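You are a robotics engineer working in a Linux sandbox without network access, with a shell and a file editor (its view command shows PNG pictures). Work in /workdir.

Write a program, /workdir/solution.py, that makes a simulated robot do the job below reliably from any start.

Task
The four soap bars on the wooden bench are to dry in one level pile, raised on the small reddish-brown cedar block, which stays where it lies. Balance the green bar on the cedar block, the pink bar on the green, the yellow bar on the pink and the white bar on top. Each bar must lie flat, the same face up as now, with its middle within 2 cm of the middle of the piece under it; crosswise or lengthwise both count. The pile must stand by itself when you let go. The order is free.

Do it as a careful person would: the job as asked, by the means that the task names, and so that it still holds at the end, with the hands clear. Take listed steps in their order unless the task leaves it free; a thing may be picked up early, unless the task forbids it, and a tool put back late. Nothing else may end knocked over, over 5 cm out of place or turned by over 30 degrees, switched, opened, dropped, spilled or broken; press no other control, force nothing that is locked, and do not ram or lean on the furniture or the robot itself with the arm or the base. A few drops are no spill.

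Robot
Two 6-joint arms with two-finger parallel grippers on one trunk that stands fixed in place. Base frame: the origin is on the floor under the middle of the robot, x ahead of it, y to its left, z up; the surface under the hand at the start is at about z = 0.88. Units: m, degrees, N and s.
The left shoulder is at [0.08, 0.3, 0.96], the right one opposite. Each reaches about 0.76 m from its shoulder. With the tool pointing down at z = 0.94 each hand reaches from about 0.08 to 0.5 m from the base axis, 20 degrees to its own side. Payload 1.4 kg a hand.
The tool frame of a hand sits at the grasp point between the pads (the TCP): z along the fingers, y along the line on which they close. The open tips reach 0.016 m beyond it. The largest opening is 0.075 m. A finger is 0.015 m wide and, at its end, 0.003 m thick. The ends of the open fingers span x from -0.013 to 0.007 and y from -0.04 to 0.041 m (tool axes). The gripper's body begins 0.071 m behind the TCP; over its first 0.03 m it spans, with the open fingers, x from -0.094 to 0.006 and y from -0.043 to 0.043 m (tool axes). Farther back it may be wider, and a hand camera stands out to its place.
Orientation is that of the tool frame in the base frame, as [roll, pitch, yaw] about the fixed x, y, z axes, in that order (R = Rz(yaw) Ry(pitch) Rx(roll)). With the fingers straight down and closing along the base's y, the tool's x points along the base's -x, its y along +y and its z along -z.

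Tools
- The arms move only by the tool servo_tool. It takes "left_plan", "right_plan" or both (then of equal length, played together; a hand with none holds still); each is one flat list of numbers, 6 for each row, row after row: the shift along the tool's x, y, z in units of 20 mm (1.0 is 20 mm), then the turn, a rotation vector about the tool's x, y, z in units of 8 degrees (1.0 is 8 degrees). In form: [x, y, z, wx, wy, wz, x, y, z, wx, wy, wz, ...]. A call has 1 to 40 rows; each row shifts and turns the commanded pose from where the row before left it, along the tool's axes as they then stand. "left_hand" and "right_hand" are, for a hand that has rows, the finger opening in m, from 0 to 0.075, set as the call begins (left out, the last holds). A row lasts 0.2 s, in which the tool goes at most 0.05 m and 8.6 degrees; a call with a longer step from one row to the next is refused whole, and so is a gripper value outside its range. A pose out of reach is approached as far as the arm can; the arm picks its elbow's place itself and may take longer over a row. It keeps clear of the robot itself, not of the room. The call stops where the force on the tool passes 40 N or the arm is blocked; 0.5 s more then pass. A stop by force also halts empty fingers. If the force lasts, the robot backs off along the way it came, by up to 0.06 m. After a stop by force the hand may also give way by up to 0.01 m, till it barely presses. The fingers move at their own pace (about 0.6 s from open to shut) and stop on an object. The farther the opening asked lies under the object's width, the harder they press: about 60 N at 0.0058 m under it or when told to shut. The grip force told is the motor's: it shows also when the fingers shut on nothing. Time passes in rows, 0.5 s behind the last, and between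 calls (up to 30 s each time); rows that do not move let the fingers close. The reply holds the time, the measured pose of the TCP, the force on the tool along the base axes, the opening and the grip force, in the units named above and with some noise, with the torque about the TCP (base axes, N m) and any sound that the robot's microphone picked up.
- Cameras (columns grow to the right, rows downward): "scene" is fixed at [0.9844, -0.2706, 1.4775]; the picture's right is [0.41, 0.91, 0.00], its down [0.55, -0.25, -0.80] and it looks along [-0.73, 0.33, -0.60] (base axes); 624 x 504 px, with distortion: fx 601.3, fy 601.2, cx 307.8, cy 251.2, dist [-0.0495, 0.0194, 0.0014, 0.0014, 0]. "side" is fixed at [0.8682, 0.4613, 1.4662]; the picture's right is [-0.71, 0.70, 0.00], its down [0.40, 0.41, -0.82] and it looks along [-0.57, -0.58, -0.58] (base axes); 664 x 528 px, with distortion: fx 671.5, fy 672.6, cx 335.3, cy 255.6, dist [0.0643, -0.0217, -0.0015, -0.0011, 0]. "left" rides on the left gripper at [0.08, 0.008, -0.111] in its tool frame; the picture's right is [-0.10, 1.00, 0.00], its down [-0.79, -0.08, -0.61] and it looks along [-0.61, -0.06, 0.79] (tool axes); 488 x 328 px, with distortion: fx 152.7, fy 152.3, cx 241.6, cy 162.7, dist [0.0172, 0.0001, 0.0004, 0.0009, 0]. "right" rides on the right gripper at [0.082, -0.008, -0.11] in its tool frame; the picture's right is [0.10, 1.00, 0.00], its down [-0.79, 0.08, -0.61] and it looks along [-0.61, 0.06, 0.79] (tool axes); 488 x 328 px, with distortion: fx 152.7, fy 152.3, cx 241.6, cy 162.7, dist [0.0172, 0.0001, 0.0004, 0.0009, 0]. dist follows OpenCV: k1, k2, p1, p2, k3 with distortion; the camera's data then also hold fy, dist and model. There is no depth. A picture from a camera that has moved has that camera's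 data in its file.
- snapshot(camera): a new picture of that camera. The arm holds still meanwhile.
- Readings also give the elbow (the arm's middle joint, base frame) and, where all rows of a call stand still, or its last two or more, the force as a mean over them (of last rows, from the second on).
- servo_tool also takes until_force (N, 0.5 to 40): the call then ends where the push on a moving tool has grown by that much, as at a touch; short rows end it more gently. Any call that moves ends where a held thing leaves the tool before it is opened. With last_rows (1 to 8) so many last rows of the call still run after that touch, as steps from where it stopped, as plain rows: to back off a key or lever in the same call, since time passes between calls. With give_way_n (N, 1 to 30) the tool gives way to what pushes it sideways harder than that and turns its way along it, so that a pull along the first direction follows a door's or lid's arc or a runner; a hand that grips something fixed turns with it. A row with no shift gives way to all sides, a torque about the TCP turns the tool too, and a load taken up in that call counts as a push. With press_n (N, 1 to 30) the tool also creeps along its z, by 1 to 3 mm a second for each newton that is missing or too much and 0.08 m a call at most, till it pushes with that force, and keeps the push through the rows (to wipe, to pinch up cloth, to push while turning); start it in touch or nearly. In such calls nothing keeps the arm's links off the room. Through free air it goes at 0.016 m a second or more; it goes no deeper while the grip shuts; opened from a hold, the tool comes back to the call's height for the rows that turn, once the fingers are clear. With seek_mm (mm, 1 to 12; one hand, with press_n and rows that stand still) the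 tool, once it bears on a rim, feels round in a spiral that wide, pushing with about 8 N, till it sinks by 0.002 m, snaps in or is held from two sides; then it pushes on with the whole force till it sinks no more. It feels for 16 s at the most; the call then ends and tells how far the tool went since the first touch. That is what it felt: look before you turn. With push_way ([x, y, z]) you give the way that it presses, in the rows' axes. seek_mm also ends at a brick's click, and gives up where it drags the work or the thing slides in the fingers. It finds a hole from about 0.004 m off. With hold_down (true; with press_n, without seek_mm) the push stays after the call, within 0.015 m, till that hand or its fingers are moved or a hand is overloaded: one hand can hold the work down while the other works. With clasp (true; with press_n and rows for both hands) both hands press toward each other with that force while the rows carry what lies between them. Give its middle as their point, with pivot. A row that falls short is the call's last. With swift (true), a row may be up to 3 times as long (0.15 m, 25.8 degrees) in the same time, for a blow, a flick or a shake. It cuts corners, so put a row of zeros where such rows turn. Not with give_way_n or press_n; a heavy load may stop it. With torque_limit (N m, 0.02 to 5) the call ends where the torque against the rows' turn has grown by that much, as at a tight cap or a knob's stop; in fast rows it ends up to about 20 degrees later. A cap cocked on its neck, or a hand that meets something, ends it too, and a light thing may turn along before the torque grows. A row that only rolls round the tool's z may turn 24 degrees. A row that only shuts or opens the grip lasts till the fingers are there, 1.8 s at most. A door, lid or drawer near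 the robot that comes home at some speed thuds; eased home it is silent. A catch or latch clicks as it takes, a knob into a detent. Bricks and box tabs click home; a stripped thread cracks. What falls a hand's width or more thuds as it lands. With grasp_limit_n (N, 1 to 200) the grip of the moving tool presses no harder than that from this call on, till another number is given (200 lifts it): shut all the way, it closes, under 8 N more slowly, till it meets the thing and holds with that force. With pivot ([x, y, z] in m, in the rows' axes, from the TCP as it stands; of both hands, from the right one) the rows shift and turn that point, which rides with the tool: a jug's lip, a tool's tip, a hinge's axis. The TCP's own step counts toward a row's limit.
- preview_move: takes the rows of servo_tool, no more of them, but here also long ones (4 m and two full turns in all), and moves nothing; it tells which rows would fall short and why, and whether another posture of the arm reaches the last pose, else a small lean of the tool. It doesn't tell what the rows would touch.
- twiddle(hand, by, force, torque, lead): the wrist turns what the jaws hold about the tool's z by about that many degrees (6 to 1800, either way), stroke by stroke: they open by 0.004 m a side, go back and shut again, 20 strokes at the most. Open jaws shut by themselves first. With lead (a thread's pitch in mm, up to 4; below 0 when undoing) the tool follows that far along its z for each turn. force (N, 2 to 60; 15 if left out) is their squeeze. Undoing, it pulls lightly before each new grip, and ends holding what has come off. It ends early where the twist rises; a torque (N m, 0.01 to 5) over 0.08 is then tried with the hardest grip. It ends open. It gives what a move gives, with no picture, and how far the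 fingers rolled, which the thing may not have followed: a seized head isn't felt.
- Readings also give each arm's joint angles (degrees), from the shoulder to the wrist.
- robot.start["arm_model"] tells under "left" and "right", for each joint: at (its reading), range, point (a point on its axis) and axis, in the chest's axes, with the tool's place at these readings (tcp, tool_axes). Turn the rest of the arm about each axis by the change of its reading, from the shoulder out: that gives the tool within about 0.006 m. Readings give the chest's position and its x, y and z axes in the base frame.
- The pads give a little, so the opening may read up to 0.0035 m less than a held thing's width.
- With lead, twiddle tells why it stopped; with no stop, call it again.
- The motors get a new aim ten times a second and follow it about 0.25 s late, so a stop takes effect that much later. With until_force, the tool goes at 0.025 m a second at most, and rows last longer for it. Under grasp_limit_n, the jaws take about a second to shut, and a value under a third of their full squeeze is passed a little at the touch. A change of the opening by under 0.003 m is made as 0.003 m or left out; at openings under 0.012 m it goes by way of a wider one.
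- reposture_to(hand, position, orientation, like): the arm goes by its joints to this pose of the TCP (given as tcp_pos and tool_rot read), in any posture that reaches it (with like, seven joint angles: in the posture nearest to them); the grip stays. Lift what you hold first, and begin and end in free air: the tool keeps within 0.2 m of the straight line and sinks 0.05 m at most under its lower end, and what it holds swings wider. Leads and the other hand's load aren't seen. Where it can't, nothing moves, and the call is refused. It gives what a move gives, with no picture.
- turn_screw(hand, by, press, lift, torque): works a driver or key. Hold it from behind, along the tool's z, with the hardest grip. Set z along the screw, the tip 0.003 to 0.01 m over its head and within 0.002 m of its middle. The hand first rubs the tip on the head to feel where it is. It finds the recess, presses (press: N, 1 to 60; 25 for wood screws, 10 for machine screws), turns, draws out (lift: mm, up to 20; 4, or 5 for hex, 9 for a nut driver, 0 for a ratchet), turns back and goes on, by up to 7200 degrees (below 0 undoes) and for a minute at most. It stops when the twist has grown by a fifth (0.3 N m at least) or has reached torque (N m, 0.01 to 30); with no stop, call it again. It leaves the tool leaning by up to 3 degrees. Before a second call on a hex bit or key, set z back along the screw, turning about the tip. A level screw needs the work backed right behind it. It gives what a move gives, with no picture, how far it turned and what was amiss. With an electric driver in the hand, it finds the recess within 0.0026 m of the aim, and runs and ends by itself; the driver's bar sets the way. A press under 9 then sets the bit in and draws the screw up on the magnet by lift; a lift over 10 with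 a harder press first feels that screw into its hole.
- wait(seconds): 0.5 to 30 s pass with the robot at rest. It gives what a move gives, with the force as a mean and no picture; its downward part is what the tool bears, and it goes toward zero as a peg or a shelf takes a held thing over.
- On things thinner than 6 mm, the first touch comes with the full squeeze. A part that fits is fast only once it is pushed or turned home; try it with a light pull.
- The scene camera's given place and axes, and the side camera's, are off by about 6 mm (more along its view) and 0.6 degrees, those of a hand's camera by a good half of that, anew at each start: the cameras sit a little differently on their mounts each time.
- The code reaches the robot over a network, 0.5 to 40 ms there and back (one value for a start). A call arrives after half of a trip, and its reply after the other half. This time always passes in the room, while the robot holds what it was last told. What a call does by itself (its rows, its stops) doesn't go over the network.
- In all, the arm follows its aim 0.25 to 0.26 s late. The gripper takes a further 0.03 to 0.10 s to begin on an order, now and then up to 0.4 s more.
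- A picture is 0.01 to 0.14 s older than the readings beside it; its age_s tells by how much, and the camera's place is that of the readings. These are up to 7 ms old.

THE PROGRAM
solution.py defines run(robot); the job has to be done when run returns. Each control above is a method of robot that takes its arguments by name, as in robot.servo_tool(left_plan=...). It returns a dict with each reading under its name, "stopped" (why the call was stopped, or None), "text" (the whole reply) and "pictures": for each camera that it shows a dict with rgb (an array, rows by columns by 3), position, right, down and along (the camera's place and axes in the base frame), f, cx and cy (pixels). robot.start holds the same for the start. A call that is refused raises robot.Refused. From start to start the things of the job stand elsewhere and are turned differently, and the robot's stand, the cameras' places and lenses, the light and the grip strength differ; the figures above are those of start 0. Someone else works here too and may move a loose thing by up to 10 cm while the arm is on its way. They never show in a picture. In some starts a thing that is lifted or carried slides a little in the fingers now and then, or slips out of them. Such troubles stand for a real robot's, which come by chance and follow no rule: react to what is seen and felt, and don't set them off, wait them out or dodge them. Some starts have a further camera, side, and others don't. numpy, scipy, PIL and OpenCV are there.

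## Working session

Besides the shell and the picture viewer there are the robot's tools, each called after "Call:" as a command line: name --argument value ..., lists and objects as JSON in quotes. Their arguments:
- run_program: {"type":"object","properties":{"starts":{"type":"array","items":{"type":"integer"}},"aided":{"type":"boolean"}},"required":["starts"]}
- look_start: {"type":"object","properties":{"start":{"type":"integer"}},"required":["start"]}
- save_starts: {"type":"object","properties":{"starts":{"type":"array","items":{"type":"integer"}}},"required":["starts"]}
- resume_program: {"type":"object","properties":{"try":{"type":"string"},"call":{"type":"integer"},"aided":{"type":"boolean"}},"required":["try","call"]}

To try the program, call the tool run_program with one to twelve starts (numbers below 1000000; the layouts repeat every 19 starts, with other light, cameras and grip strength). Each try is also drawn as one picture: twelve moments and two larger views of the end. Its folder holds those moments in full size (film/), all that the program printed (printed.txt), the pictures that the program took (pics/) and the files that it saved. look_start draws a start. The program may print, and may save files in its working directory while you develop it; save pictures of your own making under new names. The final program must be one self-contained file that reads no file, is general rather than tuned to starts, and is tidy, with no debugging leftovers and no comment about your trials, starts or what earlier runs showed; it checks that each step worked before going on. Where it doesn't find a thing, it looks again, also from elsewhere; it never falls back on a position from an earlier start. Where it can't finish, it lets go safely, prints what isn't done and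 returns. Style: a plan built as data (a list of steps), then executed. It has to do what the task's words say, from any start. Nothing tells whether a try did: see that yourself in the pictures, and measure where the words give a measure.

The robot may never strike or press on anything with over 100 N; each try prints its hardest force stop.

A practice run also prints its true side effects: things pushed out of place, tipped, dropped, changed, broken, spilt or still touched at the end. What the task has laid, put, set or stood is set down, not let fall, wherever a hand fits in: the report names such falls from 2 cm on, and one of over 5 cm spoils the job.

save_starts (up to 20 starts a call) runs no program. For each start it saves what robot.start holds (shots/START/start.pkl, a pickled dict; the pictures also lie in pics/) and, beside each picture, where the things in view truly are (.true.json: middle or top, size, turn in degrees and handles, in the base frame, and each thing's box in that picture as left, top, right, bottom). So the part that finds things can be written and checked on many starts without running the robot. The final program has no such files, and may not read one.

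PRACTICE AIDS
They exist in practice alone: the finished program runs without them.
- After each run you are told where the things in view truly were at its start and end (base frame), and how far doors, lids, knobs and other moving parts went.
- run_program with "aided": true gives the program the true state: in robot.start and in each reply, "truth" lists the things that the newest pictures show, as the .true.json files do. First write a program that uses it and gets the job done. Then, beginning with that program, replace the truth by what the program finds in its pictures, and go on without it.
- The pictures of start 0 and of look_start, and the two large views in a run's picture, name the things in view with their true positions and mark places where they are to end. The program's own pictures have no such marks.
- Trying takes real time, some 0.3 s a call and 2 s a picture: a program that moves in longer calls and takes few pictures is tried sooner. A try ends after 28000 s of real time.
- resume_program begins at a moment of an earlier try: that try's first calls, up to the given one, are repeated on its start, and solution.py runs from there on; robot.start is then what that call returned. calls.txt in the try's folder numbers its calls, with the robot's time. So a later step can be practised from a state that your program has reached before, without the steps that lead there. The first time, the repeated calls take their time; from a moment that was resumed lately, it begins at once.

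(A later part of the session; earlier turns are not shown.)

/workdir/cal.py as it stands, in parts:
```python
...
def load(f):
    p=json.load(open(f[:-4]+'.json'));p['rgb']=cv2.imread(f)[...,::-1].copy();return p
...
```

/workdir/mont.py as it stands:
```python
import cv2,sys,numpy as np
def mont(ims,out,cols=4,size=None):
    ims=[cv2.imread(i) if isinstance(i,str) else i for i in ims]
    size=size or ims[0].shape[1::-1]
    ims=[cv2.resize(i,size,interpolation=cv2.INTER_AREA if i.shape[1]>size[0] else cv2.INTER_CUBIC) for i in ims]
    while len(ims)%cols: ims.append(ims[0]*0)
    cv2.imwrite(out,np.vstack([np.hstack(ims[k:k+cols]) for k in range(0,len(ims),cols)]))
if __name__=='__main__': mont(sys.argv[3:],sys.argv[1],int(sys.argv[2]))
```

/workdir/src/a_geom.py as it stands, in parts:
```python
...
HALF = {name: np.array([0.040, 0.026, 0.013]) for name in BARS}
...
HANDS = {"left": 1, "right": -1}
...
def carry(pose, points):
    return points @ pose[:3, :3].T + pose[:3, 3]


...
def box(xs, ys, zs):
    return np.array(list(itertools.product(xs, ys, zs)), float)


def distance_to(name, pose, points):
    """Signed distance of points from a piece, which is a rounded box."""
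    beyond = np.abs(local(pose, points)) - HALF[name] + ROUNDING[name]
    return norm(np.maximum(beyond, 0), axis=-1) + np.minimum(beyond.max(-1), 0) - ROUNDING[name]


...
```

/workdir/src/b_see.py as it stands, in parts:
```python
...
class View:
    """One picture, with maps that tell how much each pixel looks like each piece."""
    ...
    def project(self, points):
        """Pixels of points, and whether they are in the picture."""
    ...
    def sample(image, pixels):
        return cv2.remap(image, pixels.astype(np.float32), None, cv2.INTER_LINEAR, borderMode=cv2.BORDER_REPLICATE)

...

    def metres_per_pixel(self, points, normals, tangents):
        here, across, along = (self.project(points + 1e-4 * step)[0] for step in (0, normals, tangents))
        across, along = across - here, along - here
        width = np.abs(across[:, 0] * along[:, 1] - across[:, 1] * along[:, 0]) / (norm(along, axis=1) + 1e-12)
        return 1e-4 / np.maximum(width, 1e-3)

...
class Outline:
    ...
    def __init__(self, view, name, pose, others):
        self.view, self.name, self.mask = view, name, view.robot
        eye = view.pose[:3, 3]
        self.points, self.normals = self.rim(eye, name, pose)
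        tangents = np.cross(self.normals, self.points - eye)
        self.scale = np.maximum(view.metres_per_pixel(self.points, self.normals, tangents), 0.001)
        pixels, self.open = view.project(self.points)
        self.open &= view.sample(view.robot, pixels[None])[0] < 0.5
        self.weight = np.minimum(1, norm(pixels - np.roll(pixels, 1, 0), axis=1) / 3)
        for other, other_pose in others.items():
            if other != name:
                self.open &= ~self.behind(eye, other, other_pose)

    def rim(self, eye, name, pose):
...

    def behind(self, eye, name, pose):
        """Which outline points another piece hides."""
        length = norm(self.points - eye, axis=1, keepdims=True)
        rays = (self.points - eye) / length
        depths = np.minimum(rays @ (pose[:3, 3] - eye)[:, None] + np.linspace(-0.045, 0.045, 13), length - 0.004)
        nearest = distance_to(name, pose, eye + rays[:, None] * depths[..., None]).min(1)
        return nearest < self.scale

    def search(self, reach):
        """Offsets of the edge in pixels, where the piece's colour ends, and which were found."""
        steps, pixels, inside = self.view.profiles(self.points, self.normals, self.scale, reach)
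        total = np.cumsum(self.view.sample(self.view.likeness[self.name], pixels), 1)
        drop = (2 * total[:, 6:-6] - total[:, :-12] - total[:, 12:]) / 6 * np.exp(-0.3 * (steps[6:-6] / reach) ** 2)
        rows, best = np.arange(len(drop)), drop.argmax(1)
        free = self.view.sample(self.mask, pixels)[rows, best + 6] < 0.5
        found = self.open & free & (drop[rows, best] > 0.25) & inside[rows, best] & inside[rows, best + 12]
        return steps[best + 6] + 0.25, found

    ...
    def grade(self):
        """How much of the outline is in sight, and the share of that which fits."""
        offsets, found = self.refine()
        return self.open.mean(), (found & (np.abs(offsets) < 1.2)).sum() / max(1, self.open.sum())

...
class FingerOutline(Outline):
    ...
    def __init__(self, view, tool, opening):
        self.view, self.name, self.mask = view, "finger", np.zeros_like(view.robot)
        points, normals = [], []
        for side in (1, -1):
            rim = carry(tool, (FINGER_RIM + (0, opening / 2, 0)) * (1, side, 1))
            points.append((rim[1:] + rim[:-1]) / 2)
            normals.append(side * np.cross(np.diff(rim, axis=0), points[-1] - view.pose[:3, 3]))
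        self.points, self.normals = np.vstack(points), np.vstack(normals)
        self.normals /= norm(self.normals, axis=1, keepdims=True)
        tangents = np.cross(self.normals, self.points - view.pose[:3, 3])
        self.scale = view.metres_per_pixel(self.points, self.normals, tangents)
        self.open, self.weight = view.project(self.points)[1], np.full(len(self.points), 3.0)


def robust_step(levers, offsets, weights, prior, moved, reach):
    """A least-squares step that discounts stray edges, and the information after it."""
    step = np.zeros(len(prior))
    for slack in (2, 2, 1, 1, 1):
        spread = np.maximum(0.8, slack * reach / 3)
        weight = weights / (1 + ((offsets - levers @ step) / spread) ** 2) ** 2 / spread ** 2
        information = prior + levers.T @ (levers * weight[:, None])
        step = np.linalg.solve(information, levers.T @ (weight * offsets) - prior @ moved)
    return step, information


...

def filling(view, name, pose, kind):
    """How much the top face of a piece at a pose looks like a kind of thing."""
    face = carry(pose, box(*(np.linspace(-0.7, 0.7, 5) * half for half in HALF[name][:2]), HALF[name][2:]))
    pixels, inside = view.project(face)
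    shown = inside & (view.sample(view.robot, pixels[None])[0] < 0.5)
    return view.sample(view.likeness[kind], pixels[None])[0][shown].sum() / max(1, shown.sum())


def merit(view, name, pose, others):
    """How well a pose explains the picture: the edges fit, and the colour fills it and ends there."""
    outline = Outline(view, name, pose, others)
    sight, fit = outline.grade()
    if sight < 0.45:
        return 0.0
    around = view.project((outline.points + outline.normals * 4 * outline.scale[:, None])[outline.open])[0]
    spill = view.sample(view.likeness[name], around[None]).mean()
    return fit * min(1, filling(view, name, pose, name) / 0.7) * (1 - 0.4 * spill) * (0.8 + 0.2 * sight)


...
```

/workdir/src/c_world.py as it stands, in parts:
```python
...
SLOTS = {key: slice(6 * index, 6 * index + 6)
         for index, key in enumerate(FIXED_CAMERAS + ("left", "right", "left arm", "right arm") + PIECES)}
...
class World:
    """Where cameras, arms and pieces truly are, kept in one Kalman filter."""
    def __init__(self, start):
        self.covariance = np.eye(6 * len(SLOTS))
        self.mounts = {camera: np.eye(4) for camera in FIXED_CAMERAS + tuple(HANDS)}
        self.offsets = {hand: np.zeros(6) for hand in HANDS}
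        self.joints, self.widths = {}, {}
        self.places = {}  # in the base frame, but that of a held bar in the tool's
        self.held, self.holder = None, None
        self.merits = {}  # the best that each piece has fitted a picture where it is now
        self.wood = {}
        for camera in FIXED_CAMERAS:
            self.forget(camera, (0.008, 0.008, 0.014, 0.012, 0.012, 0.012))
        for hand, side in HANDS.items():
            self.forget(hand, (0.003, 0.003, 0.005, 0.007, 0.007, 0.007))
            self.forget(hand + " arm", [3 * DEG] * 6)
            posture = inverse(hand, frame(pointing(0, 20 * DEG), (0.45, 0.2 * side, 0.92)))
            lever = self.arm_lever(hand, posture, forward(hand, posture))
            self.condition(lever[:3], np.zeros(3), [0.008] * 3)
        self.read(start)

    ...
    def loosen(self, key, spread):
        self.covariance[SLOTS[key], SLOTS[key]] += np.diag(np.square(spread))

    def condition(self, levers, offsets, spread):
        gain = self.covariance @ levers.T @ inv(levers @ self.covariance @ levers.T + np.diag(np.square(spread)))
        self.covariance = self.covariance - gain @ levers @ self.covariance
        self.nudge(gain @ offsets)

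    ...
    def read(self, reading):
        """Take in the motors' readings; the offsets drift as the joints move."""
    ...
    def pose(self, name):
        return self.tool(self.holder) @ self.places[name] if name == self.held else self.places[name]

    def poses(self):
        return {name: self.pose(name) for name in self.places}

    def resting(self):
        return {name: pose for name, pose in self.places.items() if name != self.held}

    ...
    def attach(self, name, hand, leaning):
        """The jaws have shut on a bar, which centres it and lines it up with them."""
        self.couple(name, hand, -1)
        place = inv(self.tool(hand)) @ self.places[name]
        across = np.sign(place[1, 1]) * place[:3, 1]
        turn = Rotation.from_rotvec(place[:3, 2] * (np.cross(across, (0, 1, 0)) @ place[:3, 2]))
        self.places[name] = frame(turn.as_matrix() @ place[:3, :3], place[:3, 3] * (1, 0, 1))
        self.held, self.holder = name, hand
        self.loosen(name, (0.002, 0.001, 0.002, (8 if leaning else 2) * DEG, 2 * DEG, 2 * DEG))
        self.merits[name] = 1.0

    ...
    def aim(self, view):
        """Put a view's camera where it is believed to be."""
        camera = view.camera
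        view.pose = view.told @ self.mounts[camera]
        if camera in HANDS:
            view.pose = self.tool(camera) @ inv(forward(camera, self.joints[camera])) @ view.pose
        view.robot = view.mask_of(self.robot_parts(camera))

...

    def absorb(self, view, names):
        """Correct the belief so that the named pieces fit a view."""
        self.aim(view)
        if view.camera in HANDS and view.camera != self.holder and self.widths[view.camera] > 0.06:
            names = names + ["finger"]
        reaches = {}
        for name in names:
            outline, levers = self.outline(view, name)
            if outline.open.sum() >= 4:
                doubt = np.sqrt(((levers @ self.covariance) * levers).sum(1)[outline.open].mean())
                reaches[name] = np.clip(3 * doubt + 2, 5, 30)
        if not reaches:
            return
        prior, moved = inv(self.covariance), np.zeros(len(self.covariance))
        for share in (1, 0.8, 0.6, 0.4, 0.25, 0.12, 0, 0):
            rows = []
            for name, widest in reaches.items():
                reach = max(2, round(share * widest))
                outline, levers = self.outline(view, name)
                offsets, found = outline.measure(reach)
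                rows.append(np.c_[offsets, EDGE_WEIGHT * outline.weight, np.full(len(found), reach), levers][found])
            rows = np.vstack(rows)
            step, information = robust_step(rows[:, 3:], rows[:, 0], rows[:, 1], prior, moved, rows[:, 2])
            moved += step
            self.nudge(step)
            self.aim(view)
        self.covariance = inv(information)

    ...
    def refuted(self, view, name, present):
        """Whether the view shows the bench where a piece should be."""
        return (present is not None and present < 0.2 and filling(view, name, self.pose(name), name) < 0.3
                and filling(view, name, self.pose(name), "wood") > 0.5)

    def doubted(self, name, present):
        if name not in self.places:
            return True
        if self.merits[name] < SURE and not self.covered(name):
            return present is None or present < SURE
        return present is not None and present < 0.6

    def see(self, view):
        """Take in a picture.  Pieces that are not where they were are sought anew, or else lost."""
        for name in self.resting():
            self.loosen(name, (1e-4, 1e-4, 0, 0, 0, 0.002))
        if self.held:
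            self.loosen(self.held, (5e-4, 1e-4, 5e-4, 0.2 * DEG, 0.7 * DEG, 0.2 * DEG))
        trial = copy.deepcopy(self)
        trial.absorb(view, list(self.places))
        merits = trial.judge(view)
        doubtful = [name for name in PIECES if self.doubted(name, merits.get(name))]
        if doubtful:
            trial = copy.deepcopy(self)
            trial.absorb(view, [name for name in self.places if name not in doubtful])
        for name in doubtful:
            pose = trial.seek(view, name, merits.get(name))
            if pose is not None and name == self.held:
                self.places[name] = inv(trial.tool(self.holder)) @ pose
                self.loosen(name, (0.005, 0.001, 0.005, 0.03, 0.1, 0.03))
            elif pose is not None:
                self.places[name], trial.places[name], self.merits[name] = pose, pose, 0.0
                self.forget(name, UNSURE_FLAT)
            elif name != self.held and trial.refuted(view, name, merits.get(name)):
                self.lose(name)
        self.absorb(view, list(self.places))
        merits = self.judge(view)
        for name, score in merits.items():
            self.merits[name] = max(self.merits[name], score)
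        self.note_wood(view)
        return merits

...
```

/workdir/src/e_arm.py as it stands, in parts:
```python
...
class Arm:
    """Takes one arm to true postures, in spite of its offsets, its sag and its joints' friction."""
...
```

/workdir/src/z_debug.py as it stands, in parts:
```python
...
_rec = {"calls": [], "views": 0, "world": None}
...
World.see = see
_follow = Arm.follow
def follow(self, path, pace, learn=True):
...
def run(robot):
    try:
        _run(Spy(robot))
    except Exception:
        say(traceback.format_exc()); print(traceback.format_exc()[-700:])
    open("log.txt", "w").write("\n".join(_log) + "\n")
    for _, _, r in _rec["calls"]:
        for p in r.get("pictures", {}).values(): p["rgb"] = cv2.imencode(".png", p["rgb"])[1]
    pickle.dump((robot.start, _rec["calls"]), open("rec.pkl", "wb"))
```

View /workdir/m.png

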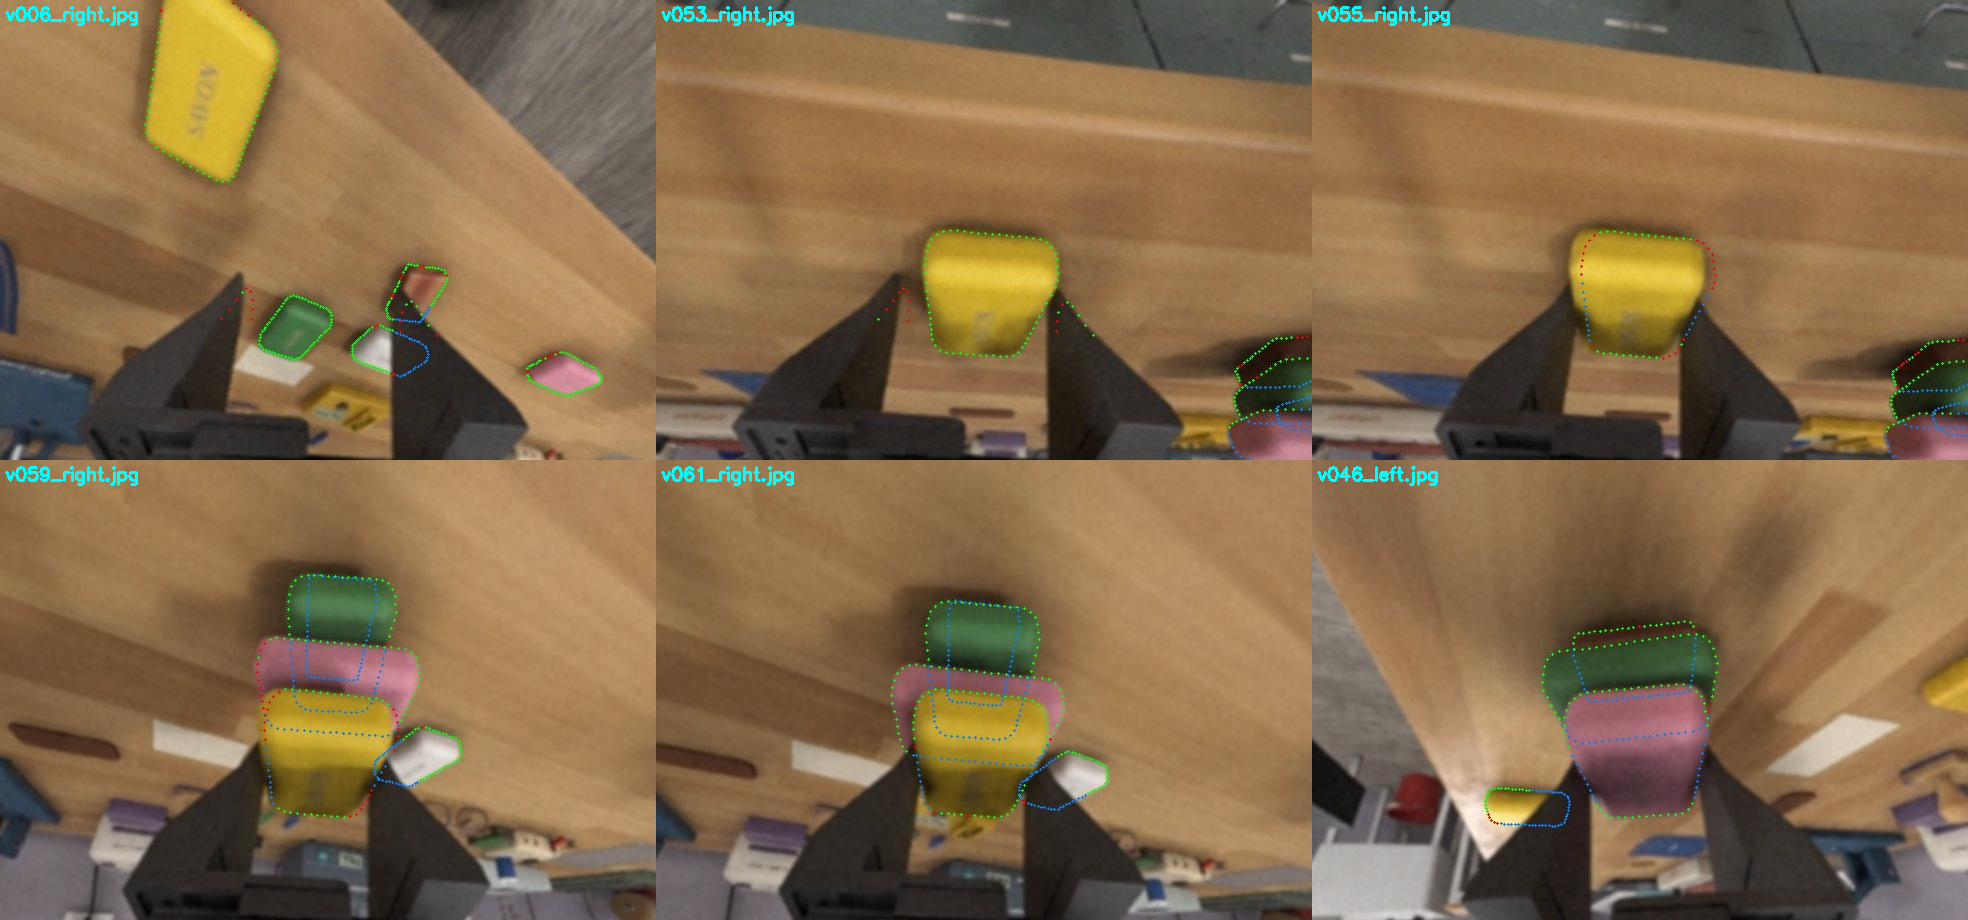

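```bash
cd /workdir; cat > ed.py <<'E'
class F:
    def __init__(s,n): s.p=__import__('glob').glob(f'/workdir/src/{n}_*.py')[0];s.t=open(s.p).read()
    def sub(s,a,b):
        assert s.t.count(a)==1,(s.t.count(a),a)
        s.t=s.t.replace(a,b);return s
    def between(s,a,b,new):
        i=s.t.index(a);j=s.t.index(b,i) if b else len(s.t);s.t=s.t[:i]+new+s.t[j:];return s
    def __enter__(s): return s
    def __exit__(s,*e):
        if e[0] is None: open(s.p,'w').write(s.t)
E
python3 - <<'E'
from ed import F
with F('b') as b:
    b.sub('''np.full(len(self.points), 3.0)
''','''np.full(len(self.points), 3.0)

    def best_seat(self):
        """The shift of the camera that best lays the rims on dark edges, and the share that then lie on one."""
        shifts = 0.001 * box(np.arange(-12, 13), np.arange(-12, 13), np.arange(-14, 15, 2))
        points = self.points - (shifts @ self.view.pose[:3, :3].T)[:, None]
        inner, outer = (self.view.sample(self.view.tones[..., 2], self.view.project(points + side * step)[0])
                        for step in [1.5 * self.normals * self.scale[:, None]] for side in (-1, 1))
        scores = np.clip((outer - inner) / 0.18, -0.5, 1).mean(1)
        best = (scores - 0.1 * (norm(shifts, axis=1) / 0.012) ** 2).argmax()
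        return shifts[best], scores[best]
''')
    b.sub("** 2) ** 2 / spread ** 2","** 2) ** 2 / (0.7 * np.sqrt(spread))")
    b.between("def filling(","def merit(",'''def filling(view, name, pose, others, kind):
    """How much the top face of a piece at a pose looks like a kind of thing, or None if it is hidden."""
    face = carry(pose, box(*(np.linspace(-0.7, 0.7, 5) * half for half in HALF[name][:2]), HALF[name][2:]))
    pixels, shown = view.sight_of(face, name, others)
    return view.sample(view.likeness[kind], pixels[None])[0][shown].mean() if shown.sum() >= 8 else None


''')
    b.sub("    return fit * min(1, filling(view, name, pose, name) / 0.7) *","    filled = filling(view, name, pose, others, name)\n    return fit * (1 if filled is None else min(1, filled / 0.7)) *")
    b.between("    def behind(self","    def search(","")
    b.sub('''        pixels, self.open = view.project(self.points)
        self.open &= view.sample(view.robot, pixels[None])[0] < 0.5
''','''        pixels, self.open = view.sight_of(self.points, name, others)
''')
    b.sub('''        for other, other_pose in others.items():
            if other != name:
                self.open &= ~self.behind(eye, other, other_pose)
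''','')
    b.sub('''    def metres_per_pixel(''','''    def sight_of(self, points, name, others):
        """Pixels of points on a piece, and which of them neither the robot nor another piece hides."""
        pixels, shown = self.project(points)
        shown &= self.sample(self.robot, pixels[None])[0] < 0.5
        eye = self.pose[:3, 3]
        length = norm(points - eye, axis=1, keepdims=True)
        rays = (points - eye) / length
        for other in others.keys() - {name}:
            depths = rays @ (others[other][:3, 3] - eye)[:, None] + np.linspace(-0.045, 0.045, 13)
            on_rays = eye + rays[:, None] * np.minimum(depths, length - 0.004)[..., None]
            shown &= distance_to(other, others[other], on_rays).min(1) > length[:, 0] / self.focal[0]
        return pixels, shown

    def metres_per_pixel(''')
with F('c') as c:
    c.between("        return (present is not None and present < 0.2","    def doubted(",'''        if present is None or present > 0.2:
            return False
        own, wood = (filling(view, name, self.pose(name), self.poses(), kind) for kind in (name, "wood"))
        return own is not None and own < 0.3 and wood > 0.5

''')
    c.sub('''        if view.camera in HANDS and view.camera != self.holder and self.widths[view.camera] > 0.06:
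            names''','''        if self.shows_fingers(view) and view.camera in self.seated:
            names''')
    c.sub('''    def absorb(self''','''    def shows_fingers(self, view):
        return view.camera in HANDS and view.camera != self.holder and self.widths[view.camera] > 0.06

    def seat(self, view):
        """Find roughly how a hand's camera sits, if the fingers stand out clearly in its view."""
        self.aim(view)
        outline, levers = self.outline(view, "finger")
        offset, score = outline.best_seat()
        if score > 0.7:
            self.condition(levers, levers[:, SLOTS[view.camera]][:, :3] @ offset, np.full(len(levers), 2.0))
            self.seated.add(view.camera)

    def absorb(self''')
    c.sub("        self.wood = {}\n","        self.seated = set()  # the hand cameras that have been fitted to the fingers\n        self.wood = {}\n")
    c.sub('''        for name in self.resting():
            self.loosen(name, (1e-4''','''        if self.shows_fingers(view) and view.camera not in self.seated:
            self.seat(view)
        for name in self.resting():
            self.loosen(name, (1e-4''')
    c.sub("(0.002, 0.001, 0.002, (8 if","(0.002, 0.0015, 0.002, (8 if")
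    c.sub("(0.003, 0.003, 0.005, 0.007, 0.007, 0.007)","(0.003, 0.003, 0.005, 0.008, 0.008, 0.008)")
with F('z') as z:
    z.sub("_follow = Arm.follow",'''_ops, _depth = [], [0]
def _op(name):
    f = getattr(World, name)
    def g(self, *a):
        if not _depth[0]: _ops.append((name, len(_rec["calls"]) - 1 if name == "read" else None if name == "see" else a))
        _depth[0] += 1
        try: return f(self, *a)
        finally: _depth[0] -= 1
    setattr(World, name, g)
for _n in ("__init__", "read", "see", "attach", "detach", "loosen", "lose"): _op(_n)
_follow = Arm.follow''')
    z.sub('''open("rec.pkl", "wb"))''','''open("rec.pkl", "wb")); pickle.dump(_ops[1:], open("ops.pkl", "wb"))''')
E
cat > t_seat.py <<'E'
from lk import *
exec(open('/workdir/src/c_world.py').read())
np.set_printoptions(precision=1,suppress=True,linewidth=200)
ims=[];M=[]
def test(w,v,tag,show):
    w.aim(v);o,_=w.outline(v,'finger');sh,sc=o.best_seat();w.seat(v);w.absorb(v,[]);o,_=w.outline(v,'finger')
    print(tag,sh*1e3,'%.2f fit %.2f'%(sc,o.grade()[1]),end=' | ')
    if sc>.7: M.append(sh*1e3)
    if show:
        im=cv2.resize(v.rgb[...,::-1].astype(np.uint8),None,fx=4,fy=4,interpolation=cv2.INTER_CUBIC)
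        for p in v.project(o.points)[0]: cv2.circle(im,tuple(int(x*4+2) for x in p),2,(0,255,0),-1)
        ims.append(im[480:740,700:1260])
for s in range(19):
    d=pickle.load(open(f'shots/{s}/start.pkl','rb'))
    for h in HANDS: test(World(d),View(h,d['pictures'][h]),f'{s}{h[0]}',s in(0,1))
    if s%2: print()
print('\n',np.mean(M,0),np.std(M,0))
s,c=pickle.load(open('runs/009_start0/rec.pkl','rb'));k=2;last=s
for n,a,r in c:
    if n!='snapshot': last=r;continue
    k+=1
    if k in(5,6,7,22,51):
        p=dict(r['pictures'][a['camera']]);p['rgb']=cv2.imdecode(p['rgb'],1);w=World(last);test(w,View(a['camera'],p),f'v{k}{a["camera"][0]}',1)
mont(ims,'m.png',3)
E
python3 t_seat.py
```

```text
0l [-3.  3.  4.] 0.58 fit 0.33 | 0r [3. 7. 0.] 0.48 fit 0.11 | 1l [-4. -1.  2.] 0.59 fit 0.00 | 1r [0. 1. 4.] 0.54 fit 0.28 | 
2l [3. 0. 2.] 0.54 fit 0.11 | 2r [ 0. -1. -4.] 0.59 fit 0.39 | 3l [-1. -1.  6.] 0.58 fit 0.50 | 3r [-2.  4. -2.] 0.41 fit 0.28 | 
4l [ 2.  0. -8.] 0.65 fit 0.50 | 4r [ 1.  1. -4.] 0.46 fit 0.78 | 5l [-1.  4. -2.] 0.54 fit 0.39 | 5r [ 0. -1.  2.] 0.33 fit 0.61 | 
6l [1. 1. 6.] 0.52 fit 0.17 | 6r [2. 1. 4.] 0.51 fit 0.44 | 7l [0. 2. 0.] 0.59 fit 0.50 | 7r [1. 1. 0.] 0.46 fit 0.28 | 
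8l [ 1. -1.  2.] 0.49 fit 0.67 | 8r [-2.  0. -4.] 0.47 fit 0.22 | 9l [0. 0. 0.] 0.56 fit 0.94 | 9r [-3.  0.  2.] 0.43 fit 0.00 | 
10l [3. 2. 0.] 0.64 fit 0.22 | 10r [ 1.  1. -6.] 0.54 fit 0.44 | 11l [ 0. -1.  2.] 0.73 fit 1.00 | 11r [ 1. -5. -2.] 0.40 fit 0.11 | 
12l [ 0.  3. -4.] 0.53 fit 0.50 | 12r [-1. -1.  0.] 0.39 fit 0.28 | 13l [ 2. -3. -2.] 0.59 fit 0.00 | 13r [-1. -1.  0.] 0.48 fit 0.50 | 
14l [1. 2. 4.] 0.65 fit 0.28 | 14r [ 2. -1. -2.] 0.51 fit 0.44 | 15l [3. 6. 6.] 0.56 fit 0.11 | 15r [0. 4. 2.] 0.43 fit 0.22 | 
16l [ 4.  2. -6.] 0.63 fit 0.11 | 16r [ 0. -3.  6.] 0.51 fit 0.44 | 17l [ 0.  0. -4.] 0.61 fit 0.67 | 17r [1. 1. 2.] 0.32 fit 0.28 | 
18l [-3. -1.  0.] 0.66 fit 0.00 | 18r [-4.  0.  4.] 0.33 fit 0.00 | 
 [ 0. -1.  2.] [0. 0. 0.]
v5l [-3.  2.  6.] 0.85 fit 1.00 | v6r [ 3.  8. -2.] 0.70 fit 0.00 | v7l [-2.  1.  8.] 0.93 fit 0.94 | v22r [3. 7. 0.] 0.85 fit 1.00 | v51r [3. 7. 0.] 0.98 fit 0.94 | 
```

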